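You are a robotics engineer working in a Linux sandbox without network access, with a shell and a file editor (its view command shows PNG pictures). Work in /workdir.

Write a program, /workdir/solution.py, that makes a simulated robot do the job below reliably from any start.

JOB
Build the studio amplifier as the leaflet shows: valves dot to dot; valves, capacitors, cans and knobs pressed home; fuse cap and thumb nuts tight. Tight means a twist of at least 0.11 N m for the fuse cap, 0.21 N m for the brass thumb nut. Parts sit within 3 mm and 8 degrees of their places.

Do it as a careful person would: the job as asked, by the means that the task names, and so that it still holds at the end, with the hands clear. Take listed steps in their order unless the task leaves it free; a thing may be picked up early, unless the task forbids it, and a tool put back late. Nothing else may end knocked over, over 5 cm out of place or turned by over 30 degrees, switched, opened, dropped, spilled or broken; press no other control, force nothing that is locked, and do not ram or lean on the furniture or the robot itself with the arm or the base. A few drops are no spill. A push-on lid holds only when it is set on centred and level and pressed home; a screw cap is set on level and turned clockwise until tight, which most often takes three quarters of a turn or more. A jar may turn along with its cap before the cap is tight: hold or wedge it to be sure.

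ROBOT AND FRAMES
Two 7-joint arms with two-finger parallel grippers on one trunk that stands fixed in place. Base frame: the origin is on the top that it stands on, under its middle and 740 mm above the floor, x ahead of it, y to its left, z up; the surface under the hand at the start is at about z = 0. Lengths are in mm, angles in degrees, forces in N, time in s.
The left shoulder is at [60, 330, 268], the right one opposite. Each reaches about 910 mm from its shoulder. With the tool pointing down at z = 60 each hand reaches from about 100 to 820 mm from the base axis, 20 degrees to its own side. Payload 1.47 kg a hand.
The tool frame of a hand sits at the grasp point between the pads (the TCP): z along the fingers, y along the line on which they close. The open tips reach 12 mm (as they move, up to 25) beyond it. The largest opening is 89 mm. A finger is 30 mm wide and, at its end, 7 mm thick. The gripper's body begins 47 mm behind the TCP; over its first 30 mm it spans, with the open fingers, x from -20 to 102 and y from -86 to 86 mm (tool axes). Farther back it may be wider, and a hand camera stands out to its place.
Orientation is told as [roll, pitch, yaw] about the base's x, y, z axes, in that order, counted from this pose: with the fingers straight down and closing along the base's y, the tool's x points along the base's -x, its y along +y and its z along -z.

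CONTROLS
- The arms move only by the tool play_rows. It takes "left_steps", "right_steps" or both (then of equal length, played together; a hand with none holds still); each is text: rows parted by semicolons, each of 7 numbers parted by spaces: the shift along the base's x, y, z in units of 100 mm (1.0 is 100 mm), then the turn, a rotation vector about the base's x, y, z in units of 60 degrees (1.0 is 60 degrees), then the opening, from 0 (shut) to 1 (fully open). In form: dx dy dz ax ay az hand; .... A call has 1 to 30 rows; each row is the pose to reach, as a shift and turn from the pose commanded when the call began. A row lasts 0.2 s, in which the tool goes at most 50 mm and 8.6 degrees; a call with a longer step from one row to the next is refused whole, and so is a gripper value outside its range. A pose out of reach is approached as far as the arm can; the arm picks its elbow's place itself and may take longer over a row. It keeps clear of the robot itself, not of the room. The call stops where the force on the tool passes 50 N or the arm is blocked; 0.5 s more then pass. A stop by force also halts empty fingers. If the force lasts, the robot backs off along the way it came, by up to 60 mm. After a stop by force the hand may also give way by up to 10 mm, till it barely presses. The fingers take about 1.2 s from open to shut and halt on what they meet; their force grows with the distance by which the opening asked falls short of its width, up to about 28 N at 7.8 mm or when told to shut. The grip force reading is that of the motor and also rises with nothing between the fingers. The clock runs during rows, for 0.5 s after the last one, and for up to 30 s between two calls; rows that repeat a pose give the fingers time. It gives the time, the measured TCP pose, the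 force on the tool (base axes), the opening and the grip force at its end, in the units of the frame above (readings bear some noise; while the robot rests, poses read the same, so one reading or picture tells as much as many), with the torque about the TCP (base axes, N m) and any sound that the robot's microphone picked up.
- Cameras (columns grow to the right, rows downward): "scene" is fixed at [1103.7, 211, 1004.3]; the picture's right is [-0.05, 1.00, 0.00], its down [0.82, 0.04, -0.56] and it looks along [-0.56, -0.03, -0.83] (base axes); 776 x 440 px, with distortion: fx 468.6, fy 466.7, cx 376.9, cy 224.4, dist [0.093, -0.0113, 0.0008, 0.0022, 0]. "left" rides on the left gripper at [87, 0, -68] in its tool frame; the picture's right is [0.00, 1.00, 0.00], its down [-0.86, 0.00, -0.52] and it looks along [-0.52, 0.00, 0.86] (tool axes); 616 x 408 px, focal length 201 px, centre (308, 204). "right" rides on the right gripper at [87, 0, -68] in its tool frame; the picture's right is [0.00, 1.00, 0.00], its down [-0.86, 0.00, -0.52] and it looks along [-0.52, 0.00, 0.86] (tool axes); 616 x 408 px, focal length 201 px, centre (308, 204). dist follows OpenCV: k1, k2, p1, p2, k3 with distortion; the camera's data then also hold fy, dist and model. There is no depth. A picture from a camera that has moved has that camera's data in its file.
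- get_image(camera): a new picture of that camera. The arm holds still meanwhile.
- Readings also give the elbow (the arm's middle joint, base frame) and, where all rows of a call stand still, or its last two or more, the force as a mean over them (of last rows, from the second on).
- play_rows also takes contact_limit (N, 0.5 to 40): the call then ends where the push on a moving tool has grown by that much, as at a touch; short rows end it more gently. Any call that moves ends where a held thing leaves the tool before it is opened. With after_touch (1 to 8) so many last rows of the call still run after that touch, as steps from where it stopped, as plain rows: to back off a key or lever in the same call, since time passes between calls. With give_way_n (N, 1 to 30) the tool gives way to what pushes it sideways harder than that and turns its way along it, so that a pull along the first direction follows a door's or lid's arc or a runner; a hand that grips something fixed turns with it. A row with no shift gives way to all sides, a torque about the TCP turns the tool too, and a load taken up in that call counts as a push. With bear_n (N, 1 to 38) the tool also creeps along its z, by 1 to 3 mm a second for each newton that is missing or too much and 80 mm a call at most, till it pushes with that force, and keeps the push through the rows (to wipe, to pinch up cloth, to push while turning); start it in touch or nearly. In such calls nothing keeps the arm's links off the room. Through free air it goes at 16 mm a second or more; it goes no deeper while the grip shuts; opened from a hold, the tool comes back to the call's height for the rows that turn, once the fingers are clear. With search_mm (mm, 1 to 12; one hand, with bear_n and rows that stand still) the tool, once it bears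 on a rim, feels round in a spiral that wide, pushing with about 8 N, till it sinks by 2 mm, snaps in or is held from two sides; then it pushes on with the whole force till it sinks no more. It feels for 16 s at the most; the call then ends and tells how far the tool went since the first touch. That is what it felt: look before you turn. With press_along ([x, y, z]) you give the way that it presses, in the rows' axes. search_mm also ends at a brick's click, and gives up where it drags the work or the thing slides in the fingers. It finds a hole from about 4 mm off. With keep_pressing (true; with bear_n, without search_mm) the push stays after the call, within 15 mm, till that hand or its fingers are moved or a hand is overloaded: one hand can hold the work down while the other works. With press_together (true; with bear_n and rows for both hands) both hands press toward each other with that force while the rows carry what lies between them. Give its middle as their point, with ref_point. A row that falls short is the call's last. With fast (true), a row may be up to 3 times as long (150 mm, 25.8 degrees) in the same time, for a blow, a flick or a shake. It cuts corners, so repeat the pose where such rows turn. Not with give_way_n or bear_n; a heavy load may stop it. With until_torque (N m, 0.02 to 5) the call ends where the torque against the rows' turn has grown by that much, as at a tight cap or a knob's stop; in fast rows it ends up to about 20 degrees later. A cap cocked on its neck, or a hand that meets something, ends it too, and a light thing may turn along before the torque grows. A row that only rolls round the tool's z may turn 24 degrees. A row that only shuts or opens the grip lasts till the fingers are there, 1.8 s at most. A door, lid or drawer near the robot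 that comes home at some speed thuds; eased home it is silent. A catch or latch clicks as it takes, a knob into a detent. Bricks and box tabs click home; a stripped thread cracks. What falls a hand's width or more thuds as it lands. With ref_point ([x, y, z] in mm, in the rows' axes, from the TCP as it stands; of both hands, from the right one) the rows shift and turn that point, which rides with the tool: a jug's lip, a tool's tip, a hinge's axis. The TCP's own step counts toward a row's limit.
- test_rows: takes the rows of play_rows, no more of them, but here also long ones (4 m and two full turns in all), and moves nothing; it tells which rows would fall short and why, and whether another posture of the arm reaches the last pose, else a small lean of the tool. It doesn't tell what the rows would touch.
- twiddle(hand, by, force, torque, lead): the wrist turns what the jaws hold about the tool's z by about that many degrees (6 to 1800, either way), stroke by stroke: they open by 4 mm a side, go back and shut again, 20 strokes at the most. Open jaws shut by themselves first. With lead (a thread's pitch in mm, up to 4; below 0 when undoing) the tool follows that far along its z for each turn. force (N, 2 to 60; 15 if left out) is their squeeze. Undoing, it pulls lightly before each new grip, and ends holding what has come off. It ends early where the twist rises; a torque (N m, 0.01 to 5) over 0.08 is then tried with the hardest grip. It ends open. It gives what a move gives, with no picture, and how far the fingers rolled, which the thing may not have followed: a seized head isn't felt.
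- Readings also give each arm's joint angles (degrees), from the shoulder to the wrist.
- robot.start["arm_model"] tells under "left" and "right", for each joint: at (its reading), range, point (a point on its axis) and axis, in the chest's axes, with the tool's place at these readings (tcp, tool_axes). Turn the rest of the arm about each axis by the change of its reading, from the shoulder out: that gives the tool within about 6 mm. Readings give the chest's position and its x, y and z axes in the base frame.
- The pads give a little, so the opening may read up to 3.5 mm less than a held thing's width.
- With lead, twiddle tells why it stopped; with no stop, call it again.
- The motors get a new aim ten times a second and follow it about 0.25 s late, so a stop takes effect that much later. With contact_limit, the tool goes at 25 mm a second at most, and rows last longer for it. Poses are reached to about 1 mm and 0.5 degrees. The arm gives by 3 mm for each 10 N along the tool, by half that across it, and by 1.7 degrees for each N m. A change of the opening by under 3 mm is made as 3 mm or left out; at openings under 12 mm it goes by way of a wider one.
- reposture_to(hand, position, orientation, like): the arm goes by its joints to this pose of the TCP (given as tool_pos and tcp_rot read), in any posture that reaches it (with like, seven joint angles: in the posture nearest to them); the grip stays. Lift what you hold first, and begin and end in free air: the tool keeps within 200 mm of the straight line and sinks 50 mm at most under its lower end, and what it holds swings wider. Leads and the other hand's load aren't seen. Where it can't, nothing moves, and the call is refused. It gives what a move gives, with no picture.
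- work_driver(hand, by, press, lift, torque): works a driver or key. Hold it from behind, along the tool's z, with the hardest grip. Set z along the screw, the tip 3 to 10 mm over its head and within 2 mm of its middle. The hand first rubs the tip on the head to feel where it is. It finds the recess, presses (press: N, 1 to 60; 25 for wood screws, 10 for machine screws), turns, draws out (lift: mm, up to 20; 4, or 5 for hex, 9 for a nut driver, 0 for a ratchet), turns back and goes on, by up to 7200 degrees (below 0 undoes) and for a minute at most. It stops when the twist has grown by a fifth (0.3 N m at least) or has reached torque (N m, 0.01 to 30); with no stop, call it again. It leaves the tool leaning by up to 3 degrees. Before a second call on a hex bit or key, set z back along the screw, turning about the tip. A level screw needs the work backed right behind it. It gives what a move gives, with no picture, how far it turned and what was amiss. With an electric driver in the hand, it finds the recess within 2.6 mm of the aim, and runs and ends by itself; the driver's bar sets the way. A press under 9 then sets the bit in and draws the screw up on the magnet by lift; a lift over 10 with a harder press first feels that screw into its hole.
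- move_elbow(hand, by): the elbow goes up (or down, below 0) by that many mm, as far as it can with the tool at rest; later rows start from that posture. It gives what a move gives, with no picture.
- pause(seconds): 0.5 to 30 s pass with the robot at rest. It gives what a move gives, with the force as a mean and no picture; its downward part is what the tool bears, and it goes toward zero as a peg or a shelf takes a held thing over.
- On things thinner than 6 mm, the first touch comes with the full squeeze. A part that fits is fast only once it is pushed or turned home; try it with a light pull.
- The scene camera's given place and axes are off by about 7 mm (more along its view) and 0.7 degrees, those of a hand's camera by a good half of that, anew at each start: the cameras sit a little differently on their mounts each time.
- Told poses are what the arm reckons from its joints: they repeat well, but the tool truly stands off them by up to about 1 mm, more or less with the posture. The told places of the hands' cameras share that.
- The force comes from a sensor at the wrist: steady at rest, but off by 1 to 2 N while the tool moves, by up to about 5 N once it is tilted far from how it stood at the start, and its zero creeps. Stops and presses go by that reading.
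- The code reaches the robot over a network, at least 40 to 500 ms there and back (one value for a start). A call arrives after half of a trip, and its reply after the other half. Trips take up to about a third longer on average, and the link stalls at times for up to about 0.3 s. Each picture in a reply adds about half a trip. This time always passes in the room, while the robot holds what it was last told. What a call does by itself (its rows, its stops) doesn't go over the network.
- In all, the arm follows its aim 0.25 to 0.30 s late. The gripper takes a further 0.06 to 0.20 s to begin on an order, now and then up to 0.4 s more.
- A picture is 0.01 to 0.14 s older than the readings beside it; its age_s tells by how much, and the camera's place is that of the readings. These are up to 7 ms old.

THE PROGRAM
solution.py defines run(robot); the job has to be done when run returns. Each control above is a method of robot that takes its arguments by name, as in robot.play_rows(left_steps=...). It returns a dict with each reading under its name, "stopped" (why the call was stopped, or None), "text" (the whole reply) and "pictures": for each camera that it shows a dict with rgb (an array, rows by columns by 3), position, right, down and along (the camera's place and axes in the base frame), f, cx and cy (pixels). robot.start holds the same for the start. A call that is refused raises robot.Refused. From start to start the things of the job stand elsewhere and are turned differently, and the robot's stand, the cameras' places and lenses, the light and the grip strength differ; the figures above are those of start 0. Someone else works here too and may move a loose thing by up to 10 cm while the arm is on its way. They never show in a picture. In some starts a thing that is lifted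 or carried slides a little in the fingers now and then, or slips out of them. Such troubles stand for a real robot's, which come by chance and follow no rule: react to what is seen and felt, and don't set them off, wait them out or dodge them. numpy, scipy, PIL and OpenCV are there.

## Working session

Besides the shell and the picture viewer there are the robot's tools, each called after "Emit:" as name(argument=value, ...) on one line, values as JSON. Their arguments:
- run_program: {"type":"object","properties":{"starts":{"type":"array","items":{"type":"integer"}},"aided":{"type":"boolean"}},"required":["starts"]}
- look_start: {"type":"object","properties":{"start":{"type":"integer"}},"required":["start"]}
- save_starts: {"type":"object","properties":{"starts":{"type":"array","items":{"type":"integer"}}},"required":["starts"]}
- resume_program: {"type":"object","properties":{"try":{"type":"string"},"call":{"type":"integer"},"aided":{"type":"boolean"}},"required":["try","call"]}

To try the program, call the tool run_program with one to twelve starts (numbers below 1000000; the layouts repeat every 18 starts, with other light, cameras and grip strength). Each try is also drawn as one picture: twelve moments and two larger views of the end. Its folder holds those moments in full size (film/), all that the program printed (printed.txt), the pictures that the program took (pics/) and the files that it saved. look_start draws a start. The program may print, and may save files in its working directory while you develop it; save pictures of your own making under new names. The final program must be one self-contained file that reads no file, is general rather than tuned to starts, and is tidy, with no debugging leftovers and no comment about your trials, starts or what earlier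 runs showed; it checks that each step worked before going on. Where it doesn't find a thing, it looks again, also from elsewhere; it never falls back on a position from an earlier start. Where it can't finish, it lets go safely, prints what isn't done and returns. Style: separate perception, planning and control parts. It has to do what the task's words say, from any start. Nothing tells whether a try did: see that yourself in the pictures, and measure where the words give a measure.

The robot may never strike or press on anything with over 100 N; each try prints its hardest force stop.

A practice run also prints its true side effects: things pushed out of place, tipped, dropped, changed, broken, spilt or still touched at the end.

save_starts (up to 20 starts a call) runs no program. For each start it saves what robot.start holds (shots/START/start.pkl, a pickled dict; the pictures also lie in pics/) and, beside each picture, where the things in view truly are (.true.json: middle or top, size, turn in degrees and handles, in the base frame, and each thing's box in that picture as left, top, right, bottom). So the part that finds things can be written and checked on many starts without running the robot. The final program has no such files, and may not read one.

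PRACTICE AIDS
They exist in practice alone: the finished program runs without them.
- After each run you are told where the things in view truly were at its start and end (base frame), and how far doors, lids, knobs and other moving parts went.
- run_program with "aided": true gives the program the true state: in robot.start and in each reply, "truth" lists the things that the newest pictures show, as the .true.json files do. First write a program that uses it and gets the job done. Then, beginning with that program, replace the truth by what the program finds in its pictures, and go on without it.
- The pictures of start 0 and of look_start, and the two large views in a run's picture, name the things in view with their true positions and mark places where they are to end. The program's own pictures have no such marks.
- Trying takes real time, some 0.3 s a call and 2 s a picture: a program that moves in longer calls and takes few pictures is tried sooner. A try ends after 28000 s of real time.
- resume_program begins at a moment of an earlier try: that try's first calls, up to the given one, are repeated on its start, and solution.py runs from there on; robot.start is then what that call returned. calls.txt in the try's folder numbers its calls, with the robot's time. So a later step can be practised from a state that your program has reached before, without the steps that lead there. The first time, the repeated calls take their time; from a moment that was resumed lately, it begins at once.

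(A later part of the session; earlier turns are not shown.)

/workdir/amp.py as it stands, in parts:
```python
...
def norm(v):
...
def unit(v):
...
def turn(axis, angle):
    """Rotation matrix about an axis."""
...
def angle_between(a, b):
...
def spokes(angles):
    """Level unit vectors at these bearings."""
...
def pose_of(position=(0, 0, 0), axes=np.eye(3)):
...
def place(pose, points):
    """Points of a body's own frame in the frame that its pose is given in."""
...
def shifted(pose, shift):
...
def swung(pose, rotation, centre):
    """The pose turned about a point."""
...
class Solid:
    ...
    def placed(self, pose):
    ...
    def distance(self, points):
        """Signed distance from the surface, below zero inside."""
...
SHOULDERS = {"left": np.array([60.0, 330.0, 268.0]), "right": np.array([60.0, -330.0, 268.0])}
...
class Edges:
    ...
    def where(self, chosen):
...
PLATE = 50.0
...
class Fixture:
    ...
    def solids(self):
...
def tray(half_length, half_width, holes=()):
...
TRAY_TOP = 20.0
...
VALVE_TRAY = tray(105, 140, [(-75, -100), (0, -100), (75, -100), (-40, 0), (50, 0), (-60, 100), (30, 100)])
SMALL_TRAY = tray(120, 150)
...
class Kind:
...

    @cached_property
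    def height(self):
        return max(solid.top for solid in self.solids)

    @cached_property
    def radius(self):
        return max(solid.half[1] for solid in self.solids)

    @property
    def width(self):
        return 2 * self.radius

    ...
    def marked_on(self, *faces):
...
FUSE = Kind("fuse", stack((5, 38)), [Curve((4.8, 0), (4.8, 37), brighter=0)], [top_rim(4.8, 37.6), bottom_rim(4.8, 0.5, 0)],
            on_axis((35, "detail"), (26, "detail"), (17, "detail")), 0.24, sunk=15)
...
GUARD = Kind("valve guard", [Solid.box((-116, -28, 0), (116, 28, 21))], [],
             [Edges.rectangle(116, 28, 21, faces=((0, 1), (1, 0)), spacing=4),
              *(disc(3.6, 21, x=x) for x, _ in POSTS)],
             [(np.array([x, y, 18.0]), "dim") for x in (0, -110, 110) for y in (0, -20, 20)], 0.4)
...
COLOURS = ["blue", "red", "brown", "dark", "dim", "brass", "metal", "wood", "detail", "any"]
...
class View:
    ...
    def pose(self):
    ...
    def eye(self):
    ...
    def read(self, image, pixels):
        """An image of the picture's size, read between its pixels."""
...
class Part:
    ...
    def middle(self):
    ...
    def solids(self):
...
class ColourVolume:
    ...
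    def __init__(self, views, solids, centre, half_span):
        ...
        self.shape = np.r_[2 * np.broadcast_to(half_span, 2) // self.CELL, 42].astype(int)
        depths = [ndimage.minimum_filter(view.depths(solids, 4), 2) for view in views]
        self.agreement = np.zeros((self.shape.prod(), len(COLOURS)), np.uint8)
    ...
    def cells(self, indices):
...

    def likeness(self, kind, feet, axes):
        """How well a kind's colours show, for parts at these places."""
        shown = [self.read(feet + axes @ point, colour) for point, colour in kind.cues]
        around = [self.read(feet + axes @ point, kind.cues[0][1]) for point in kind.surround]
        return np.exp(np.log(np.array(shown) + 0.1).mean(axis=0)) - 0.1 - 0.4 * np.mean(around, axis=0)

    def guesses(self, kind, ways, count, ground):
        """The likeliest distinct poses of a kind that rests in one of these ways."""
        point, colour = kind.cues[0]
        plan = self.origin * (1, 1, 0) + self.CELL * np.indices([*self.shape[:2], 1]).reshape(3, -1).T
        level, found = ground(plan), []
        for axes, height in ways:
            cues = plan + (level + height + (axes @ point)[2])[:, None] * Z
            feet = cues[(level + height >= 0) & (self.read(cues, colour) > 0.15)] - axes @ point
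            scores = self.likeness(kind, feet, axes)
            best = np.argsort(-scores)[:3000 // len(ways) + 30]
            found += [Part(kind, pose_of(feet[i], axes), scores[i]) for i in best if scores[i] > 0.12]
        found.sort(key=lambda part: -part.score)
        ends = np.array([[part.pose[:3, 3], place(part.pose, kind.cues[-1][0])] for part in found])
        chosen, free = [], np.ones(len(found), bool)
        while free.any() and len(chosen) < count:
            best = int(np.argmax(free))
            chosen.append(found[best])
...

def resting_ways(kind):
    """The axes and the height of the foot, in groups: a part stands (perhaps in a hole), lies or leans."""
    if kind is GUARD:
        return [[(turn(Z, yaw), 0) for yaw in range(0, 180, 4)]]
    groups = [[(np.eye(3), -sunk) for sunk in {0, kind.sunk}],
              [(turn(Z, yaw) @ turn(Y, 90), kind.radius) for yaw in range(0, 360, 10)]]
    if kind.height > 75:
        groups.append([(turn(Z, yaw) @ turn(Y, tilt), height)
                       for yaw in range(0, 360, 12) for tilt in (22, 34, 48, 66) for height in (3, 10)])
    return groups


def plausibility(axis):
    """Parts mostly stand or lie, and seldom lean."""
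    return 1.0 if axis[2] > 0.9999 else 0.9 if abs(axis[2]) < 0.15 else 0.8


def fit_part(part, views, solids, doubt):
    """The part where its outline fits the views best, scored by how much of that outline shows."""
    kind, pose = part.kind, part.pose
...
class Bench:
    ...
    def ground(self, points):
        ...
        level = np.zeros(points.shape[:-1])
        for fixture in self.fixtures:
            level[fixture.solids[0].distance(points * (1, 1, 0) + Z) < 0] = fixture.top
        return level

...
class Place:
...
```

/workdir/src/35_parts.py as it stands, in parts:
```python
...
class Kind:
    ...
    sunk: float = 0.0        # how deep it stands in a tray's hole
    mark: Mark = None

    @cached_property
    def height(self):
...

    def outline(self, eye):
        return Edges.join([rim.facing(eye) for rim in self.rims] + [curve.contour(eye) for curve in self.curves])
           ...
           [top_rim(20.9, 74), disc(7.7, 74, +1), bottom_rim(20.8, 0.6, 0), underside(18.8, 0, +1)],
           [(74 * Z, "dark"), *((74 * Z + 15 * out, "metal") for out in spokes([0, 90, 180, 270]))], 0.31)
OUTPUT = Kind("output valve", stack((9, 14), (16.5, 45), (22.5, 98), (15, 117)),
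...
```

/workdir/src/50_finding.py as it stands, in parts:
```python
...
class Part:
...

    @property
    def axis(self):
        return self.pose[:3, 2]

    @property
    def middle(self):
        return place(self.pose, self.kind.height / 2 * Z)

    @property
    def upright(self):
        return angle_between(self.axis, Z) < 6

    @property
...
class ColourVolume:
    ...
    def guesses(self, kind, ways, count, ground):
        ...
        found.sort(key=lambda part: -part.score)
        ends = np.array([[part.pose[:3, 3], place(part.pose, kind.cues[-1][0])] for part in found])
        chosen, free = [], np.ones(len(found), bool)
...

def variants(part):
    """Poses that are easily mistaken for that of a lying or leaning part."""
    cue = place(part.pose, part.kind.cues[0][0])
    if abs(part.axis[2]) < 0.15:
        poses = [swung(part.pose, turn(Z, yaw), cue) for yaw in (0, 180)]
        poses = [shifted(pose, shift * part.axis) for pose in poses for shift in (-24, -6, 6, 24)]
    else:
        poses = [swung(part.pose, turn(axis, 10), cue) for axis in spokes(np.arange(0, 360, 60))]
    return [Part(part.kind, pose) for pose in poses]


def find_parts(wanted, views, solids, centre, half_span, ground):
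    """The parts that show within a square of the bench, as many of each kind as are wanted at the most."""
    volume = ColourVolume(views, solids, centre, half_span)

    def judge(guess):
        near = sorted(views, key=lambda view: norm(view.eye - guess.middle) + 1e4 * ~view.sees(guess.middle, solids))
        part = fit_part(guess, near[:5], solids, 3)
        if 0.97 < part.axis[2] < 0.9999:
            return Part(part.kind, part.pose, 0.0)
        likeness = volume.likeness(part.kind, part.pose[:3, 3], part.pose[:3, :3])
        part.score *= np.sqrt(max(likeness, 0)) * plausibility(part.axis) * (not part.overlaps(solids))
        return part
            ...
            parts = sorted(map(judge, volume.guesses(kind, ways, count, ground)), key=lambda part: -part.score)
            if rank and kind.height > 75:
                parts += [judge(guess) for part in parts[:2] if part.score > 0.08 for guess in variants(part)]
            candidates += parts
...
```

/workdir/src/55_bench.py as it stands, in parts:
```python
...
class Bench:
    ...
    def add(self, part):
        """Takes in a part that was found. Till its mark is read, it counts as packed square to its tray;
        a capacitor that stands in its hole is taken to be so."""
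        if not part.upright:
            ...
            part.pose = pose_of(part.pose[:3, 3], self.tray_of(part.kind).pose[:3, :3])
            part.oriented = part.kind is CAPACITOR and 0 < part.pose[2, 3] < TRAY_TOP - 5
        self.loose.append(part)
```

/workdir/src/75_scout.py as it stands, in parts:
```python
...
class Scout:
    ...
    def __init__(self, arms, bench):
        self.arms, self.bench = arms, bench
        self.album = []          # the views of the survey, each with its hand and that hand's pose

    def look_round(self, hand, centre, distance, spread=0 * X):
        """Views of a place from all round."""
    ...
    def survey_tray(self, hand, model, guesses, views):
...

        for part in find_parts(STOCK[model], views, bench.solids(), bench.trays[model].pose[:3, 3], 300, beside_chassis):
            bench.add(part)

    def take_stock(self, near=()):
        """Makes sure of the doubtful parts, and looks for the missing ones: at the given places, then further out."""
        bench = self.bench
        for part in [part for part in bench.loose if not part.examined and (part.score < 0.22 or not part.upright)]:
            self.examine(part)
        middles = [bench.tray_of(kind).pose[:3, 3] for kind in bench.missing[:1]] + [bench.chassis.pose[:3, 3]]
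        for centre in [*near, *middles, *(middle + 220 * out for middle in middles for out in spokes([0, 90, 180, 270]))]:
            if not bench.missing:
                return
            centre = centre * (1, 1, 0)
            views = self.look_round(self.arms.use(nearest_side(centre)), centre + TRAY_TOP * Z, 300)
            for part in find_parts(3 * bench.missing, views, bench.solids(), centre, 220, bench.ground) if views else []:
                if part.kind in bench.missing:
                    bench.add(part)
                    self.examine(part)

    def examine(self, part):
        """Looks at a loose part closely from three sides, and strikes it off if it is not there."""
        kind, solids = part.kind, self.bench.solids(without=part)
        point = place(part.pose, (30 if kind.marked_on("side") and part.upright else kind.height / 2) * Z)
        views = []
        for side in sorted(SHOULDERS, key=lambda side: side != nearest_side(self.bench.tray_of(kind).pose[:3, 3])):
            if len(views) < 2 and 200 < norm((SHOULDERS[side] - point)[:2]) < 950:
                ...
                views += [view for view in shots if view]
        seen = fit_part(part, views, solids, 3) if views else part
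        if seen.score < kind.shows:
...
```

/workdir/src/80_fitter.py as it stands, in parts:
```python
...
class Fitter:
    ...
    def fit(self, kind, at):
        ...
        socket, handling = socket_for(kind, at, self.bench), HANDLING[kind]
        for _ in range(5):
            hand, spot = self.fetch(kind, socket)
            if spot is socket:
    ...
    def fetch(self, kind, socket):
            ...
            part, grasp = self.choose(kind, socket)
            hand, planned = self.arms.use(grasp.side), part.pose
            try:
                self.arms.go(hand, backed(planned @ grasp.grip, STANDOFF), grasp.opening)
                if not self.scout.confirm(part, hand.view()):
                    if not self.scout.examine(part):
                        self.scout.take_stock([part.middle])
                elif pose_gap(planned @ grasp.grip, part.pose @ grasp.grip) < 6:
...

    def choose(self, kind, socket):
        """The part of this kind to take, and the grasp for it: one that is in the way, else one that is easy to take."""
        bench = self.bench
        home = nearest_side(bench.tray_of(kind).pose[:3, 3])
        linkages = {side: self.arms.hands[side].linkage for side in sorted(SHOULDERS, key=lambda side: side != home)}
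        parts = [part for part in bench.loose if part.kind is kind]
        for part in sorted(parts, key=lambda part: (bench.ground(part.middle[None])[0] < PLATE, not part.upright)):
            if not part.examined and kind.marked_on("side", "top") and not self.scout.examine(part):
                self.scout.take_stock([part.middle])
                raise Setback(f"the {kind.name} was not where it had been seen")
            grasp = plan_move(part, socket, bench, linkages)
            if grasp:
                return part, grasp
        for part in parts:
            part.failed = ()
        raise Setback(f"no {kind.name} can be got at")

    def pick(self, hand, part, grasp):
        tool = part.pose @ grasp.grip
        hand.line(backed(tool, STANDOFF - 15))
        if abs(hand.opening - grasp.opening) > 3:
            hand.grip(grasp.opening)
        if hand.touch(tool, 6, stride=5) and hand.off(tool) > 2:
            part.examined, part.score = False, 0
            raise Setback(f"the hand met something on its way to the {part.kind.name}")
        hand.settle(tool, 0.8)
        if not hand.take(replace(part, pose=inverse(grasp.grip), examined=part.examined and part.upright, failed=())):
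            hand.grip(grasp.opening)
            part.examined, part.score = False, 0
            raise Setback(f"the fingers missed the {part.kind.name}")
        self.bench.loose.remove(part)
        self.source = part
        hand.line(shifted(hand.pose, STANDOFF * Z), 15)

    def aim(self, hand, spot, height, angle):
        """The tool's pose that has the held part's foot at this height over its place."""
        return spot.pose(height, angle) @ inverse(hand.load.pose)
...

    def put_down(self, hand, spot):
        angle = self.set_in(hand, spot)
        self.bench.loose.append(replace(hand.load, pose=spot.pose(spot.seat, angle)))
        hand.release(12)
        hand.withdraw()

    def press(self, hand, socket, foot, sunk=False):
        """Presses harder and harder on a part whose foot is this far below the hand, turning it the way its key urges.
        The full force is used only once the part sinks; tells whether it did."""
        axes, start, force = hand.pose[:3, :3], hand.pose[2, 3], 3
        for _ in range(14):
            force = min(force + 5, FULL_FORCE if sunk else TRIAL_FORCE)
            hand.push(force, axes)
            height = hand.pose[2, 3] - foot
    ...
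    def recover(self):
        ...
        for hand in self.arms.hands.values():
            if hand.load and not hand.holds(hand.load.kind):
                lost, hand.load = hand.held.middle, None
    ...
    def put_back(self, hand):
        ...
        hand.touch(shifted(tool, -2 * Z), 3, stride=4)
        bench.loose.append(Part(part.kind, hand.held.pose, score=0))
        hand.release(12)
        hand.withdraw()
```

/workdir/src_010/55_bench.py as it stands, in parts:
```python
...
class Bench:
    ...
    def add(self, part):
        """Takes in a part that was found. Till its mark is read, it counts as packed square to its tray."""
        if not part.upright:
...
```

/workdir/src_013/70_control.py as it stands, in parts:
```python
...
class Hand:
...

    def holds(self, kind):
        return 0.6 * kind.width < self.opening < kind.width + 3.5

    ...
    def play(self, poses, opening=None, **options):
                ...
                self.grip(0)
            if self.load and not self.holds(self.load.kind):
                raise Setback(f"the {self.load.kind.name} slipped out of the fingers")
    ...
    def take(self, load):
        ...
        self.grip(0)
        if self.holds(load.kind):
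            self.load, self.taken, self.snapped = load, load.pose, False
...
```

View /workdir/v/a.png

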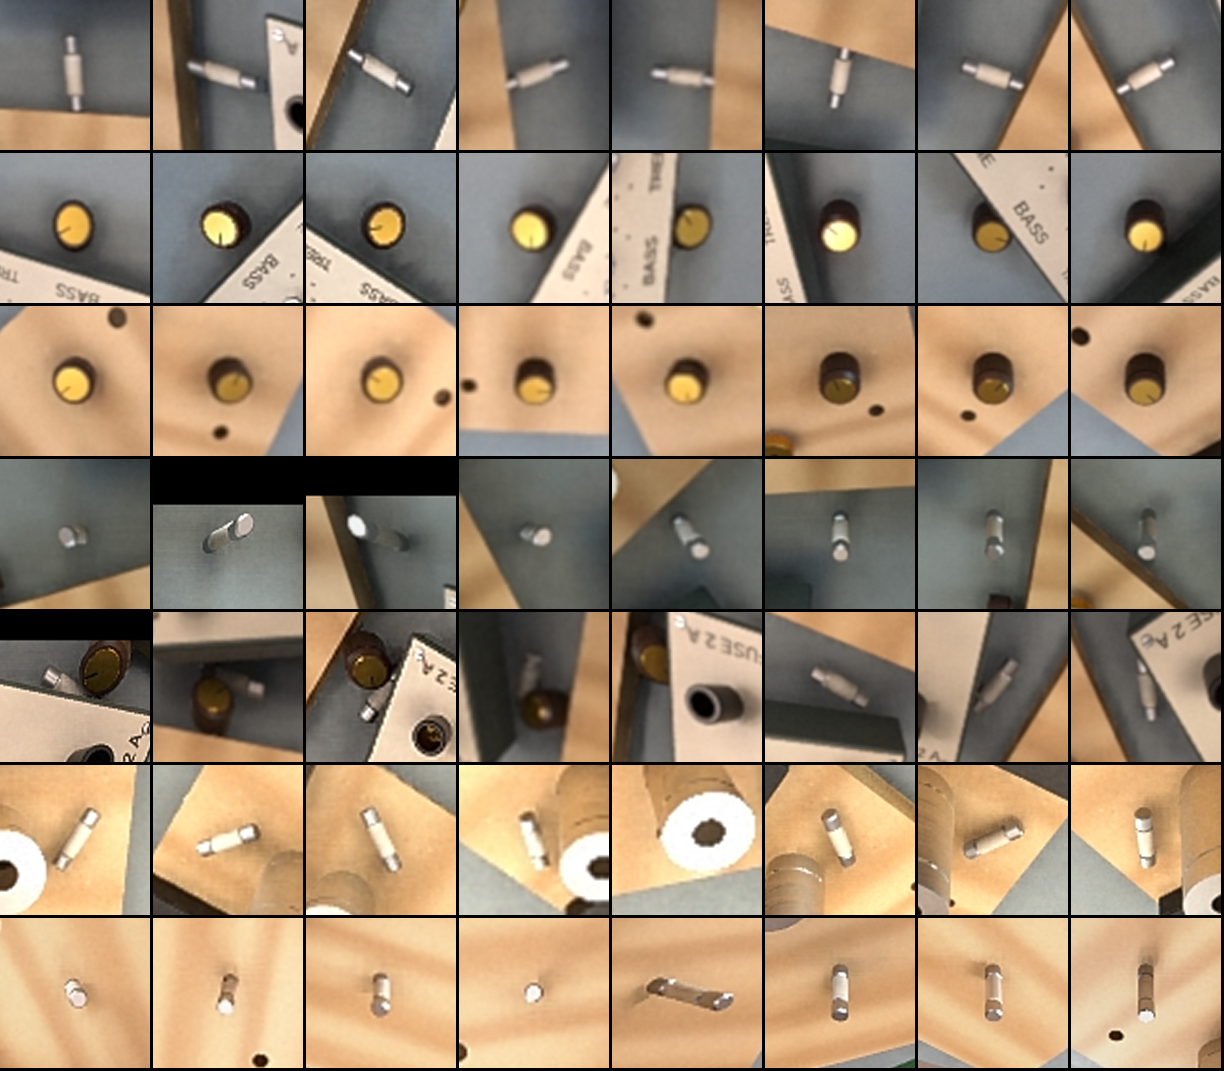

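```bash
cd /workdir && export OMP_NUM_THREADS=1 OPENBLAS_NUM_THREADS=1 && cat > e1.py <<'E'
from ed import *
sub('35_parts.py','''    @cached_property
    def surround(self):
        """Points beside the first cue that lie clear of the part."""
        reach = np.max([solid.half for solid in self.solids], axis=0) + 7
        return self.cues[0][0] + reach * spokes([0, 90, 180, 270])
''','''    @cached_property
    def surround(self):
        """Points beside the first cue that lie clear of the part."""
        reach = np.max([solid.half for solid in self.solids], axis=0) + 7
        return self.cues[0][0] + reach * spokes([0, 90, 180, 270])

    def hull(self, margin):
        """Points all round the part, this far outside it."""
        reach = np.maximum(np.max([solid.half for solid in self.solids], axis=0) + margin, 0) * spokes([0, 90, 180, 270])
        return np.vstack([reach + 0.4 * self.height * Z, reach + 0.75 * self.height * Z, -margin * Z, (self.height + margin) * Z])
''')
between('50_finding.py','    def likeness','        found.sort','''    def likeness(self, kind, feet, axes):
        """How well a kind's colours show, and how well its shape matches what has changed, for parts at these places."""
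        def at(points, colour):
            return self.read(feet[..., None, :] + points @ axes.T, colour).mean(axis=-1)

        shown = np.exp(np.mean([np.log(at(point[None], colour) + 0.1) for point, colour in kind.cues], axis=0)) - 0.1
        shape = (at(kind.hull(-5), "any") - 0.6 * at(kind.hull(8), "any")) / 0.4 if self.compared else 1
        return np.maximum(shown - 0.4 * at(kind.surround, kind.cues[0][1]), 0) * np.maximum(shape, 0)

    def guesses(self, kind, ways, count, ground):
        """The likeliest distinct poses of a kind that rests in one of these ways."""
        point, colour = kind.cues[0]
        columns = self.agreement[:, COLOURS.index(colour)].reshape(-1, self.shape[2]).max(axis=1)
        plan = self.cells(np.flatnonzero(columns > 0.15 * 255) * self.shape[2]) * (1, 1, 0)
        level, found = ground(plan), []
        for axes, height in ways:
            cues = plan + (level + height + (axes @ point)[2])[:, None] * Z
            feet = cues[(level + height >= 0) & (self.read(cues, colour) > 0.15)] - axes @ point
            scores = self.likeness(kind, feet, axes)
            best = np.argsort(-scores)[:3000 // len(ways) + 30]
            found += [Part(kind, pose_of(feet[i], axes), scores[i]) for i in best if scores[i] > 0.12]
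''')
sub('50_finding.py','''        depths = [ndimage''','''        self.compared = any(view.changes.min() < 1 for view in views)
        depths = [ndimage''')
between('50_finding.py','def resting_ways','def plausibility','''def resting_ways(kind):
    """The axes and the height of the foot, in groups: a part stands (perhaps in a hole), stands on its head, lies,
    lies propped up, or leans."""
    def tilted(tilts, rises, step):
        return [(turn(Z, yaw) @ turn(Y, tilt), rise + kind.radius * np.sin(slant) - kind.height * min(np.cos(slant), 0))
                for tilt, slant in zip(tilts, np.radians(tilts)) for rise in rises for yaw in range(0, 360, step)]

    if kind is GUARD:
        return [[(turn(Z, yaw), 0) for yaw in range(0, 180, 4)]]
    groups = [[(np.eye(3), -sunk) for sunk in {0, kind.sunk}], tilted([90], [0], 10), tilted([73, 90, 107], [4, 16], 15)]
    if kind.height > 75:
        groups.append([(turn(Z, yaw) @ turn(Y, tilt), height)
                       for yaw in range(0, 360, 12) for tilt in (22, 34, 48, 66) for height in (3, 10)])
    if kind is not FUSE and not kind.marked_on("side"):
        groups.append(tilted([180], [0], 360))
    return groups


''')
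sub('55_bench.py','''        for fixture in self.fixtures:
            level[fixture.solids[0].distance(points * (1, 1, 0) + Z) < 0] = fixture.top
''','''        for solid in [solid for fixture in self.fixtures for solid in fixture.solids if solid.half[0] > 30]:
            level[solid.distance(points * (1, 1, 0) + (solid.top - 1) * Z) < 0] = solid.top
''')
E
python3 e1.py && ./mk.sh && cat > nf.py <<'E'
from lf import *
import amp
exec(open('/workdir/var.py').read())
def errs(q,t):
    a=angle_between(q.axis,t.axis) if q.kind is not GUARD else min(angle_between(q.pose[:3,0],t.pose[:3,0]),angle_between(-q.pose[:3,0],t.pose[:3,0]))
    return norm(q.middle-t.middle),(min(a,180-a) if q.kind is FUSE else a)
CV=ColourVolume
if __name__=='__main__':
  for d,A,n,rs,new in list(cases())[int(sys.argv[1])::int(sys.argv[2])]:
    new=[r for r in new if not sys.argv[3:] or r['id'] in sys.argv[3:] or r['kind'].split()[-1] in sys.argv[3:]]
    if not new: continue
    V,b,parts=setup(d,A,rs);base=list(b.loose)
    for r in new:
        K=r['K'];b.loose=base+[q for k,q in parts.items() if k!=r['id']];t0=time.time();t=parts.get(r['id'])
        vol=volume(r['id'],V,b);vol.compared=True;amp.ColourVolume=lambda *a:vol
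        F=find_parts([K]*3,V,b.solids(),None,None,b.ground)
        s=f"{r['id']:5} {K.name[-6:]:6} "
        if t is not None:
            rank=lambda L:next((i for i,q in enumerate(L) if errs(q,t)[0]<15),-1)
            s+=f"tilt{angle_between(t.axis,Z):.0f} rank{rank(F)} like{vol.likeness(K,t.pose[:3,3],t.pose[:3,:3]):.2f} "
            if F: s+="e%.0f/%.0f "%errs(F[0],t)
            o=[q for q in F if errs(q,t)[0]>30];s+=f"other{o[0].score if o else 0:.2f} "
        if F: s+=f"best{F[0].score:.2f} "+('' if t is not None else f"{F[0].middle.round()} tilt{angle_between(F[0].axis,Z):.0f}")
        print(s,f'{time.time()-t0:.0f}s',flush=True)
E
echo "CAN.cues=on_axis((37,'metal'),(10,'metal'),(64,'metal'))" > var.py
cat > two.sh <<'E'
#!/bin/bash
export OMP_NUM_THREADS=1 OPENBLAS_NUM_THREADS=1
f=$1; shift
python3 $f 0 2 "$@" > o0.txt 2>&1 &
python3 $f 1 2 "$@" > o1.txt 2>&1; wait; cat o0.txt o1.txt | sort -k2,2 -s
E
chmod +x two.sh; ./two.sh nf.py
```

```text
                                 ~~~~~~~~~~~^^^^^^^^^^^^^^
                                 ~~~~~~~~~~~^^^^^^^^^^^^^^
78.4  mb nut best0.50 [622. 253.  28.] tilt180 2s
78.0  se cap tilt180 rank0 like1.14 e1/180 other0.00 best0.65  3s
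  File "/workdir/lf.py", line 18, in volume
  File "/workdir/lf.py", line 18, in volume
  File "/workdir/nf.py", line 15, in <module>
  File "/workdir/nf.py", line 15, in <module>
Traceback (most recent call last):
Traceback (most recent call last):
_pickle.UnpicklingError: NEWOBJ class argument must be a type, not function
_pickle.UnpicklingError: NEWOBJ class argument must be a type, not function
    if os.path.exists(f): return pickle.load(open(f,'rb'))
    if os.path.exists(f): return pickle.load(open(f,'rb'))
```

```bash
cd /workdir && sed -i "s/vol=volume(r\['id'\],V,b);/amp.ColourVolume=CV;vol=volume(r['id'],V,b);/" nf.py && ./two.sh nf.py
```

```text
84.4   guard tilt180 rank-1 like0.55 e16/0 other0.00 best0.32  2s
86.3   guard tilt0 rank0 like0.95 e1/0 other0.00 best0.73  2s
78.7   guard tilt0 rank0 like0.94 e1/0 other0.00 best0.82  1s
78.3   valve tilt0 rank0 like0.39 e9/0 other0.00 best0.13  4s
82.5   valve tilt85 rank0 like0.93 e2/1 other0.00 best0.34  9s
86.6   valve tilt92 rank0 like0.65 e1/2 other0.00 best0.37  8s
88.4   valve tilt86 rank0 like0.44 e1/0 other0.00 best0.25  8s
88.6   valve tilt91 rank0 like0.72 e2/2 other0.17 best0.33  7s
88.7   valve tilt0 rank0 like1.03 e1/0 other0.00 best0.50  4s
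89.7   valve tilt91 rank0 like0.72 e2/1 other0.12 best0.26  7s
78.5   valve tilt95 rank0 like0.69 e2/1 other0.00 best0.31  8s
79.4   valve tilt88 rank0 like0.70 e1/0 other0.00 best0.36  9s
79.5   valve tilt89 rank0 like0.94 e2/1 other0.00 best0.44  9s
80.0   valve tilt91 rank0 like0.73 e2/11 other0.00 best0.35  9s
80.1   valve tilt102 rank0 like0.30 e1/0 other0.00 best0.19  6s
84.2   valve best0.12 [303. -32.  30.] tilt37 5s
85.0   valve tilt90 rank0 like0.56 e3/3 other0.00 best0.23  7s
85.1   valve tilt91 rank0 like0.95 e1/0 other0.13 best0.40  7s
85.3   valve best0.35 [  17. -158.   28.] tilt88 8s
89.2   valve tilt0 rank0 like0.78 e1/0 other0.00 best0.33  5s
78.2  acitor tilt90 rank0 like0.74 e1/3 other0.00 best0.51  8s
79.9  acitor  3s
89.4  acitor  2s
84.1  acitor tilt90 rank0 like0.72 e12/179 other0.00 best0.36  8s
86.2  acitor tilt0 rank0 like0.39 e1/0 other0.00 best0.44  6s
79.0  fuse   tilt90 rank0 like1.28 e1/3 other0.25 best0.46  11s
80.6  fuse   tilt0 rank0 like0.63 e1/0 other0.30 best0.39  10s
82.6  fuse   tilt90 rank-1 like0.05 e185/4 other0.33 best0.33  11s
88.5  fuse   tilt0 rank0 like1.24 e0/0 other0.35 best0.57  11s
86.1  fuse   tilt89 rank0 like1.15 e1/8 other0.31 best0.46  10s
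79.3  knob   tilt0 rank0 like0.32 e1/0 other0.00 best0.38  3s
82.7  knob   tilt31 rank0 like0.87 e5/31 other0.15 best0.32  4s
85.6  knob   tilt0 rank0 like1.04 e1/0 other0.64 best0.68  3s
86.4  knob   tilt0 rank0 like0.92 e0/0 other0.17 best0.69  3s
89.5  knob   tilt88 rank0 like0.73 e1/2 other0.22 best0.49  3s
78.6  knob   tilt88 rank0 like0.87 e2/2 other0.25 best0.45  3s
79.6  knob   tilt0 rank0 like0.90 e1/0 other0.00 best0.67  4s
80.2  knob   tilt0 rank0 like0.51 e0/0 other0.00 best0.56  4s
80.3  knob   tilt88 rank1 like0.24 e105/138 other0.12 best0.12  4s
82.1  knob    3s
84.0  knob   tilt87 rank0 like0.30 e2/173 other0.00 best0.19  3s
84.3  knob   tilt0 rank0 like0.86 e0/0 other0.00 best0.64  3s
88.1  knob   tilt0 rank0 like0.80 e0/0 other0.21 best0.61  3s
89.1  knob   tilt87 rank1 like0.40 e292/93 other0.20 best0.20  3s
79.1  ld can tilt69 rank0 like0.81 e0/0 other0.00 best0.32  7s
79.7  ld can tilt91 rank0 like1.08 e2/2 other0.00 best0.50  5s
80.5  ld can best0.16 [ 294. -258.   27.] tilt90 6s
84.7  ld can tilt0 rank0 like0.36 e0/0 other0.00 best0.32  8s
85.4  ld can  5s
86.5  ld can tilt75 rank1 like0.84 e510/30 other0.19 best0.19  6s
82.0  ld can tilt90 rank0 like1.02 e4/1 other0.00 best0.35  6s
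82.3  ld can tilt89 rank0 like0.83 e1/1 other0.14 best0.40  6s
78.1  mb nut best0.53 [622. 253.  28.] tilt180 2s
79.8  mb nut best0.15 [641. 291.  40.] tilt106 2s
82.4  mb nut best0.74 [624. 284.  28.] tilt0 2s
84.5  mb nut best0.71 [586. 103.   8.] tilt0 2s
84.6  mb nut best0.71 [586. 103.   8.] tilt0 2s
89.6  mb nut best0.73 [655. 294.  28.] tilt0 2s
78.4  mb nut best0.50 [622. 253.  28.] tilt180 2s
85.2  mb nut best0.51 [713. 403.  28.] tilt180 2s
86.0  mb nut best0.48 [744. 334.  28.] tilt180 2s
88.0  mb nut best0.26 [613. 340.  28.] tilt0 2s
88.3  mb nut best0.26 [613. 340.  28.] tilt0 2s
89.0  mb nut best0.49 [693. 333.  28.] tilt180 2s
78.0  se cap tilt180 rank0 like1.14 e1/180 other0.00 best0.65  2s
79.2  se cap tilt0 rank0 like1.09 e1/0 other0.00 best0.67  2s
80.4  se cap  0s
85.5  se cap tilt0 rank0 like0.82 e1/0 other0.00 best0.70  1s
82.2  se cap tilt91 rank0 like1.33 e2/1 other0.00 best0.66  2s
88.2  se cap tilt90 rank0 like1.24 e1/1 other0.00 best0.54  2s
89.3  se cap tilt88 rank0 like1.24 e1/178 other0.00 best0.61  2s
79.10  valve best0.12 [609. 460.  59.] tilt73 5s
```

```bash
cd /workdir && export OMP_NUM_THREADS=1 OPENBLAS_NUM_THREADS=1 && cat > e1.py <<'E'
from ed import *
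# ---- perception
sub('35_parts.py','''           [(74 * Z, "dark"), *((74 * Z + 15 * out, "metal") for out in spokes([0, 90, 180, 270]))], 0.31)''','''           on_axis((37, "metal"), (10, "metal"), (64, "metal")), 0.31)''')
sub('35_parts.py','''    @cached_property
    def surround''','''    @property
    def invertible(self):
        """Whether it can stand on its head, and is then the wrong way up."""
        return self is not FUSE and not self.marked_on("side")

    @cached_property
    def surround''')
sub('50_finding.py','if kind is not FUSE and not kind.marked_on("side"):','if kind.invertible:')
sub('50_finding.py','''        shown = np.exp(np.mean([np.log(at(point[None], colour) + 0.1) for point, colour in kind.cues], axis=0)) - 0.1
''','''        floor = 0.4 if self.compared else 0.1
        shown = np.exp(np.mean([np.log(at(point[None], colour) + floor) for point, colour in kind.cues], axis=0)) - floor
''')
between('50_finding.py','def variants','def find_parts','''def variants(part):
    """Poses that are easily mistaken for that of a part."""
    kind = part.kind
    pivot = place(part.pose, kind.cues[0][0]) if kind.height > 75 else part.middle
    if abs(part.axis[2]) > 0.9999:
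        poses = [swung(part.pose, turn(part.pose[:3, 0], 180), part.middle)] * kind.invertible
    elif abs(part.axis[2]) < 0.4:
        poses = [swung(part.pose, turn(np.cross(Z, part.axis), angle), pivot) for angle in (0, 180)]
        poses = [shifted(pose, share * kind.height * part.axis) for pose in poses for share in (-0.25, -0.06, 0.06, 0.25)]
    else:
        poses = [swung(part.pose, turn(axis, 10), pivot) for axis in spokes(np.arange(0, 360, 60))]
    return [Part(kind, pose) for pose in poses]


def fit_best_variant(part, views, solids):
    return max((fit_part(guess, views, solids, 3) for guess in [part, *variants(part)]), key=lambda seen: seen.score)


''')
sub('50_finding.py','if 0.97 < part.axis[2] < 0.9999:','if 0.97 < abs(part.axis[2]) < 0.9999:')
sub('50_finding.py','np.sqrt(max(likeness, 0))','np.sqrt(likeness)')
sub('50_finding.py','            if rank and kind.height > 75:\n','            if rank:\n')
sub('50_finding.py','''    @property
    def solids(self):
        return [solid.placed(self.pose) for solid in self.kind.solids]
''','''    @property
    def doubtful(self):
        return not self.examined and (self.score < 0.22 or not self.upright)

    def doubt(self):
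        """Takes note that it may not be as it was seen."""
        self.examined, self.score = False, 0.0

    @property
    def solids(self):
        return [solid.placed(self.pose) for solid in self.kind.solids]
''')
sub('55_bench.py','''it counts as packed square to its tray;
        a capacitor that stands in its hole is taken to be so."""''','''it counts as packed square to its tray."""''')
sub('55_bench.py','''            part.oriented = part.kind is CAPACITOR and 0 < part.pose[2, 3] < TRAY_TOP - 5
''','')
sub('75_scout.py','''beside_chassis):
            bench.add(part)
''','''beside_chassis):
            part.oriented = part.kind is CAPACITOR and part.upright and 0 < part.pose[2, 3] < TRAY_TOP - 5
            bench.add(part)
            self.first_places += part.solids
''')
sub('75_scout.py','''that hand's pose
''','''that hand's pose
        self.first_places = []   # the room that the parts took up then
''')
between('75_scout.py','    def take_stock','    def examine','''    def take_stock(self, near=()):
        """Makes sure of the doubtful parts, and looks for the missing ones: wherever the bench has changed since the
        survey, then at the given places, then further out."""
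        bench = self.bench
        for part in [part for part in bench.loose if part.doubtful]:
            self.examine(part)
        if bench.missing:
            self.search(self.look_again(), bench.chassis.pose[:3, 3], 600)
        middles = [bench.tray_of(kind).pose[:3, 3] for kind in bench.missing[:1]] + [bench.chassis.pose[:3, 3]]
        for centre in [*near, *middles, *(middle + 220 * out for middle in middles for out in spokes([0, 90, 180, 270]))]:
            if bench.missing:
                self.search(self.look_round(self.arms.use(nearest_side(centre)), np.r_[centre[:2], TRAY_TOP], 300), centre, 220)

    def search(self, views, centre, half_span):
        """Takes a closer look at whatever may be a missing part in these views."""
        bench = self.bench
        for part in find_parts(3 * bench.missing, views, bench.solids(), centre, half_span, bench.ground) if views else []:
            if part.kind in bench.missing:
                bench.add(part)
                self.examine(part)

''')
sub('75_scout.py','seen = fit_part(part, views, solids, 3) if views else part','seen = fit_best_variant(part, views, solids) if views else part')
# ---- control
sub('70_control.py','''    def holds(self, kind):
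        return 0.6 * kind.width < self.opening < kind.width + 3.5''','''    def holds(self, load):
        return 0.6 * load.span < self.opening < load.span + 3.5''')
sub('70_control.py','self.holds(self.load.kind)','self.holds(self.load)')
sub('70_control.py','if self.holds(load.kind):','if self.holds(load):')
sub('80_fitter.py','hand.holds(hand.load.kind)','hand.holds(hand.load)')
sub('80_fitter.py','        for _ in range(5):\n            hand, spot','        for _ in range(8):\n            hand, spot')
sub('80_fitter.py','            part.examined, part.score = False, 0\n','            part.doubt()\n',2)
sub('80_fitter.py','''            hand, planned = self.arms.use(grasp.side), part.pose
            try:
''','''            hand, planned = self.arms.use(grasp.side), part.pose
            if isinstance(grasp, Shove):
                self.shove(hand, part, grasp)
                continue
            try:
''')
between('80_fitter.py','    def choose','    def pick','''    def choose(self, kind, socket):
        """The part of this kind to take (one that is in the way, else one that is easy to take) and the grasp for it;
        if none can be taken, a shove that frees one."""
        bench = self.bench
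        home = nearest_side(bench.tray_of(kind).pose[:3, 3])
        linkages = {side: self.arms.hands[side].linkage for side in sorted(SHOULDERS, key=lambda side: side != home)}
        parts = [part for part in bench.loose if part.kind is kind]
        if not parts:
            raise Impasse(f"a {kind.name} is nowhere to be found")
        for part in sorted(parts, key=lambda part: (bench.ground(part.middle[None])[0] < PLATE, not part.upright)):
            if (part.doubtful or not part.examined and kind.marked_on("side", "top")) and not self.scout.examine(part):
                raise Setback(f"the {kind.name} was not where it had been seen")
            grasp = plan_move(part, socket, bench, linkages)
            if grasp:
                return part, grasp
        for part in parts:
            shove = not part.failed and plan_shove(part, bench, linkages)
            if shove:
                return part, shove
            part.failed = ()
            part.doubt()
        raise Setback(f"no {kind.name} can be got at")

    def shove(self, hand, part, shove):
        """Pushes a part along with the shut fingers till it is in the open or meets something."""
        self.arms.go(hand, backed(shove.start, STANDOFF), 0)
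        hand.grip(0)
        part.doubt()
        if not hand.touch(shove.start, 6, stride=5):
            hand.touch(shove.end, 4, stride=4)
            way = unit((shove.end - shove.start)[:3, 3])
            part.pose = shifted(part.pose, max(0, (hand.pose - shove.start)[:3, 3] @ way - SHOVE_GAP) * way)
            hand.touch(shifted(hand.pose, -3 * way), 4)
        hand.withdraw()

''')
between('80_fitter.py','    def put_down','    def press(self','''    def put_down(self, hand, spot):
        part = replace(hand.load, pose=spot.pose(spot.seat, self.set_in(hand, spot)))
        self.leave(hand, part.rested(min(spot.seat, self.bench.ground(part.middle[None])[0])))

    def leave(self, hand, part):
        """Lets go of the held part, which should come to rest as given."""
        part.oriented &= part.upright
        part.doubt()
        self.bench.loose.append(part)
        hand.release(12)
        hand.withdraw()

''')
sub('80_fitter.py','''        part = replace(hand.load, pose=spot.pose(spot.seat, self.set_in(hand, spot)))
''','''        angle = self.set_in(hand, spot)
        part = replace(hand.load, pose=spot.pose(spot.seat, angle))
''')
sub('80_fitter.py','''        bench.loose.append(Part(part.kind, hand.held.pose, score=0))
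        hand.release(12)
        hand.withdraw()
''','''        self.leave(hand, hand.held)
''')
E
python3 e1.py && ./mk.sh && echo "" > var.py && ./two.sh nf.py knob can fuse nut
```

```text
79.0  fuse   tilt90 rank0 like1.28 e1/2 other0.25 best0.48  17s
80.6  fuse   tilt0 rank0 like0.63 e1/0 other0.36 best0.39  15s
82.6  fuse   tilt90 rank-1 like0.06 e186/4 other0.35 best0.35  14s
88.5  fuse   tilt0 rank0 like1.24 e0/0 other0.41 best0.57  13s
86.1  fuse   tilt89 rank0 like1.15 e1/3 other0.31 best0.47  12s
79.3  knob   tilt0 rank0 like0.37 e1/0 other0.00 best0.40  7s
82.7  knob   tilt31 rank0 like0.89 e5/31 other0.17 best0.33  6s
85.6  knob   tilt0 rank0 like1.05 e1/0 other0.64 best0.68  6s
86.4  knob   tilt0 rank0 like0.93 e0/0 other0.20 best0.69  5s
89.5  knob   tilt88 rank0 like0.75 e1/2 other0.23 best0.49  5s
78.6  knob   tilt88 rank0 like0.89 e2/2 other0.27 best0.45  7s
79.6  knob   tilt0 rank0 like0.92 e1/0 other0.00 best0.67  8s
80.2  knob   tilt0 rank0 like0.56 e0/0 other0.00 best0.57  8s
80.3  knob   tilt88 rank0 like0.38 e1/18 other0.12 best0.18  8s
82.1  knob    4s
84.0  knob   tilt87 rank0 like0.41 e1/1 other0.00 best0.32  5s
84.3  knob   tilt0 rank0 like0.86 e0/0 other0.00 best0.64  7s
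88.1  knob   tilt0 rank0 like0.81 e0/0 other0.25 best0.62  6s
89.1  knob   tilt87 rank0 like0.47 e1/17 other0.20 best0.24  6s
79.1  ld can tilt69 rank0 like0.81 e1/1 other0.00 best0.33  12s
79.7  ld can tilt91 rank0 like1.08 e2/2 other0.00 best0.50  10s
80.5  ld can best0.17 [ 294. -258.   28.] tilt90 10s
84.7  ld can tilt0 rank0 like0.38 e0/0 other0.00 best0.33  9s
85.4  ld can best0.10 [ 271. -276.   26.] tilt91 9s
86.5  ld can tilt75 rank1 like0.84 e510/30 other0.19 best0.19  8s
82.0  ld can tilt90 rank0 like1.02 e3/1 other0.00 best0.36  11s
82.3  ld can tilt89 rank0 like0.83 e1/2 other0.14 best0.41  10s
78.1  mb nut best0.53 [622. 253.  28.] tilt180 6s
79.8  mb nut best0.14 [746. 426.  35.] tilt90 4s
82.4  mb nut best0.75 [624. 284.  28.] tilt0 6s
84.5  mb nut best0.72 [586. 103.   8.] tilt0 5s
84.6  mb nut best0.72 [586. 103.   8.] tilt0 5s
89.6  mb nut best0.73 [655. 294.  28.] tilt0 4s
78.4  mb nut best0.50 [622. 253.  28.] tilt180 6s
85.2  mb nut best0.52 [713. 403.  28.] tilt180 5s
86.0  mb nut best0.48 [744. 334.  28.] tilt180 5s
88.0  mb nut best0.29 [613. 340.  28.] tilt0 5s
88.3  mb nut best0.29 [613. 340.  28.] tilt0 5s
89.0  mb nut best0.49 [693. 333.  28.] tilt180 6s
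```

```bash
cd /workdir && export OMP_NUM_THREADS=1 OPENBLAS_NUM_THREADS=1 && python3 - <<'E'
from ed import *
sub('35_parts.py','return self is not FUSE and not self.marked_on("side")','return self not in (FUSE, GUARD) and not self.marked_on("side")')
E
./mk.sh; cat > sv.py <<'E'
"survey regression: finds the parts again from the recorded survey views"
from dr import *
import re,resource
D=[d for d in sorted(glob.glob('/workdir/runs/01[023]_*')) if len(glob.glob(d+'/p[0-9]*.pkl'))>30]
D=[d for d in D if not sys.argv[3:] or d[-2:] in sys.argv[3:]]
for d in D[int(sys.argv[1])::int(sys.argv[2])]:
    fs=sorted(glob.glob(d+'/p[0-9]*.pkl'));M={};t=time.time()
    for f in fs:
        s={'l':'left','r':'right'}[os.path.basename(f).split('_')[1]]
        if s not in M and 'survey' not in f: p=pickle.load(open(f,'rb'));M[s]=Mount(p['error'],p['white'])
    if len(M)<2: continue
    ref=bench_of(pickle.load(open([f for f in fs if 'survey' not in f][0],'rb')));b=Bench();b.chassis=ref.chassis;out=[]
    for side,m in(('right',VALVE_TRAY),('left',SMALL_TRAY)):
        V=[one(d,os.path.basename(f),M) for f in fs if f'_{side[0]}_survey' in f][1:]
        b.trays[m]=ref.trays[m]
        g=lambda P:(lambda l:np.where(l<PLATE,l,-100))(b.ground(P))
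        for q in find_parts(STOCK[m],V,b.solids(),b.trays[m].pose[:3,3],300,g): b.add(q)
    for r in ref.loose:
        c=min([q for q in b.loose if q.kind is r.kind],key=lambda q:norm(q.middle-r.middle),default=None)
        if c is None or norm(c.middle-r.middle)>3 or angle_between(c.axis,r.axis)>6: out.append(f"{r.kind.name} {'missing' if c is None else (round(norm(c.middle-r.middle)),round(angle_between(c.axis,r.axis)),round(c.score,2))} tilt{angle_between(r.axis,Z):.0f}")
    print(d[-11:],len(ref.loose),len(b.loose),'can%.2f'%min([q.score for q in b.loose if q.kind is CAN],default=0),'min%.2f'%min(q.score for q in b.loose),out,f'{time.time()-t:.0f}s {resource.getrusage(0).ru_maxrss/1e3:.0f}MB',flush=True)
E
timeout 578 ./two.sh sv.py 55 57 58 66 67 68 69 70 71 72 73 74; cat o0.txt o1.txt
```

```text
010_start55 17 17 can0.11 min0.11 ['shield can (190, 91, np.float64(0.12)) tilt0', 'shield can (93, 91, np.float64(0.12)) tilt0'] 38s 241MB
010_start58 17 17 can0.14 min0.14 ['shield can (233, 92, np.float64(0.24)) tilt0', 'shield can (263, 90, np.float64(0.14)) tilt0'] 40s 243MB
012_start67 17 16 can0.13 min0.13 ['shield can (210, 89, np.float64(0.13)) tilt0', 'shield can (134, 89, np.float64(0.13)) tilt0', 'fuse (342, 90, np.float64(0.29)) tilt0'] 36s 244MB
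012_start69 17 16 can0.17 min0.17 ['shield can (92, 90, np.float64(0.17)) tilt0', 'shield can (187, 90, np.float64(0.17)) tilt0'] 36s 244MB
012_start71 17 17 can0.11 min0.11 ['shield can (191, 91, np.float64(0.11)) tilt0', 'shield can (96, 91, np.float64(0.11)) tilt0'] 41s 244MB
012_start73 17 17 can0.12 min0.12 ['shield can (191, 90, np.float64(0.12)) tilt0', 'shield can (96, 90, np.float64(0.12)) tilt0'] 45s 244MB
010_start57 17 16 can0.24 min0.24 ['shield can (228, 94, np.float64(0.24)) tilt0', 'shield can (276, 94, np.float64(0.24)) tilt0'] 39s 241MB
012_start66 17 16 can0.11 min0.11 ['shield can (185, 90, np.float64(0.11)) tilt0', 'shield can (89, 90, np.float64(0.11)) tilt0'] 37s 241MB
012_start68 17 16 can0.10 min0.10 ['shield can (99, 90, np.float64(0.1)) tilt0', 'shield can (190, 90, np.float64(0.1)) tilt0', 'fuse (348, 0, np.float64(0.42)) tilt0'] 33s 241MB
012_start70 17 17 can0.11 min0.11 ['shield can (169, 92, np.float64(0.12)) tilt0', 'shield can (235, 92, np.float64(0.12)) tilt0'] 38s 243MB
012_start72 17 16 can0.21 min0.21 ['shield can (262, 88, np.float64(0.21)) tilt0', 'shield can (246, 88, np.float64(0.21)) tilt0'] 38s 243MB
012_start74 17 16 can0.21 min0.21 ['shield can (266, 91, np.float64(0.21)) tilt0', 'shield can (285, 91, np.float64(0.21)) tilt0', 'fuse (416, 90, np.float64(0.28)) tilt0'] 40s 243MB
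010_start55 17 17 can0.11 min0.11 ['shield can (190, 91, np.float64(0.12)) tilt0', 'shield can (93, 91, np.float64(0.12)) tilt0'] 38s 241MB
010_start58 17 17 can0.14 min0.14 ['shield can (233, 92, np.float64(0.24)) tilt0', 'shield can (263, 90, np.float64(0.14)) tilt0'] 40s 243MB
012_start67 17 16 can0.13 min0.13 ['shield can (210, 89, np.float64(0.13)) tilt0', 'shield can (134, 89, np.float64(0.13)) tilt0', 'fuse (342, 90, np.float64(0.29)) tilt0'] 36s 244MB
012_start69 17 16 can0.17 min0.17 ['shield can (92, 90, np.float64(0.17)) tilt0', 'shield can (187, 90, np.float64(0.17)) tilt0'] 36s 244MB
012_start71 17 17 can0.11 min0.11 ['shield can (191, 91, np.float64(0.11)) tilt0', 'shield can (96, 91, np.float64(0.11)) tilt0'] 41s 244MB
012_start73 17 17 can0.12 min0.12 ['shield can (191, 90, np.float64(0.12)) tilt0', 'shield can (96, 90, np.float64(0.12)) tilt0'] 45s 244MB
010_start57 17 16 can0.24 min0.24 ['shield can (228, 94, np.float64(0.24)) tilt0', 'shield can (276, 94, np.float64(0.24)) tilt0'] 39s 241MB
012_start66 17 16 can0.11 min0.11 ['shield can (185, 90, np.float64(0.11)) tilt0', 'shield can (89, 90, np.float64(0.11)) tilt0'] 37s 241MB
012_start68 17 16 can0.10 min0.10 ['shield can (99, 90, np.float64(0.1)) tilt0', 'shield can (190, 90, np.float64(0.1)) tilt0', 'fuse (348, 0, np.float64(0.42)) tilt0'] 33s 241MB
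012_start70 17 17 can0.11 min0.11 ['shield can (169, 92, np.float64(0.12)) tilt0', 'shield can (235, 92, np.float64(0.12)) tilt0'] 38s 243MB
012_start72 17 16 can0.21 min0.21 ['shield can (262, 88, np.float64(0.21)) tilt0', 'shield can (246, 88, np.float64(0.21)) tilt0'] 38s 243MB
012_start74 17 16 can0.21 min0.21 ['shield can (266, 91, np.float64(0.21)) tilt0', 'shield can (285, 91, np.float64(0.21)) tilt0', 'fuse (416, 90, np.float64(0.28)) tilt0'] 40s 243MB
```

```bash
cd /workdir && export OMP_NUM_THREADS=1 OPENBLAS_NUM_THREADS=1 && python3 - <<'E'
from ed import *
sub('35_parts.py','''           on_axis((37, "metal"), (10, "metal"), (64, "metal")), 0.31)''','''           [(74 * Z, "dark"), *((74 * Z + 15 * out, "metal") for out in spokes([0, 90, 180, 270]))], 0.31,
           vague_cues=on_axis((37, "metal"), (10, "metal"), (64, "metal")))''')
sub('35_parts.py','''    mark: Mark = None
''','''    mark: Mark = None
    vague_cues: list = None  # cues that show however it lies, but tell it only from what has not changed
''')
between('35_parts.py','''    @cached_property
    def surround''','    def outline','''    def around(self, point, margin):
        """Points round a point of its axis, this far outside the part."""
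        reach = np.max([solid.half for solid in self.solids], axis=0) + margin
        return point + np.maximum(reach, 0) * spokes([0, 90, 180, 270])

    def hull(self, margin):
        rings = [self.around(share * self.height * Z, margin) for share in (0.4, 0.75)]
        return np.vstack([*rings, -margin * Z, (self.height + margin) * Z])

''')
sub('50_finding.py','''        floor = 0.4 if self.compared else 0.1
''','''        cues, floor = self.cues(kind), 0.4 if self.compared else 0.1
''')
sub('50_finding.py','for point, colour in kind.cues], axis=0))','for point, colour in cues], axis=0))')
sub('50_finding.py','at(kind.surround, kind.cues[0][1])','at(kind.around(cues[0][0], 7), cues[0][1])')
sub('50_finding.py','point, colour = kind.cues[0]','point, colour = self.cues(kind)[0]')
sub('50_finding.py','place(part.pose, kind.cues[-1][0])','place(part.pose, self.cues(kind)[-1][0])')
sub('50_finding.py','''    def likeness(''','''    def cues(self, kind):
        return self.compared and kind.vague_cues or kind.cues

    def likeness(''')
E
./mk.sh; echo "CAN.vague_cues=on_axis((37,'any'),(10,'any'),(64,'any'))" > var.py; ./two.sh nf.py can;  timeout 478 ./two.sh sv.py 55 57 58 66 67 68 69 70 71 72 73 74
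```

```text
79.1  ld can tilt69 rank1 like0.71 e716/105 other0.13 best0.13  11s
79.7  ld can tilt91 rank-1 like0.99 e126/99 other0.12 best0.12  8s
80.5  ld can best0.20 [626. 462.  53.] tilt90 9s
84.7  ld can tilt0 rank0 like0.84 e0/0 other0.20 best0.46  13s
85.4  ld can best0.23 [556. 432.  59.] tilt91 8s
86.5  ld can tilt75 rank-1 like0.83 e510/30 other0.19 best0.19  11s
82.0  ld can tilt90 rank0 like0.99 e3/1 other0.15 best0.36  11s
82.3  ld can tilt89 rank-1 like0.86 e122/22 other0.16 best0.16  11s
010_start55 17 17 can0.51 min0.34 [] 38s 240MB
010_start58 17 17 can0.47 min0.32 [] 42s 241MB
012_start67 17 17 can0.48 min0.25 ['fuse (342, 90, np.float64(0.29)) tilt0'] 37s 243MB
012_start69 17 17 can0.46 min0.27 [] 31s 243MB
012_start71 17 17 can0.59 min0.34 [] 36s 243MB
012_start73 17 17 can0.56 min0.37 [] 38s 243MB
010_start57 17 17 can0.49 min0.32 [] 38s 241MB
012_start66 17 17 can0.54 min0.27 [] 38s 241MB
012_start68 17 17 can0.61 min0.26 ['fuse (348, 0, np.float64(0.42)) tilt0'] 37s 242MB
012_start70 17 17 can0.48 min0.27 [] 38s 242MB
012_start72 17 17 can0.60 min0.35 [] 38s 242MB
012_start74 17 17 can0.46 min0.23 ['fuse (416, 90, np.float64(0.28)) tilt0'] 35s 243MB
```

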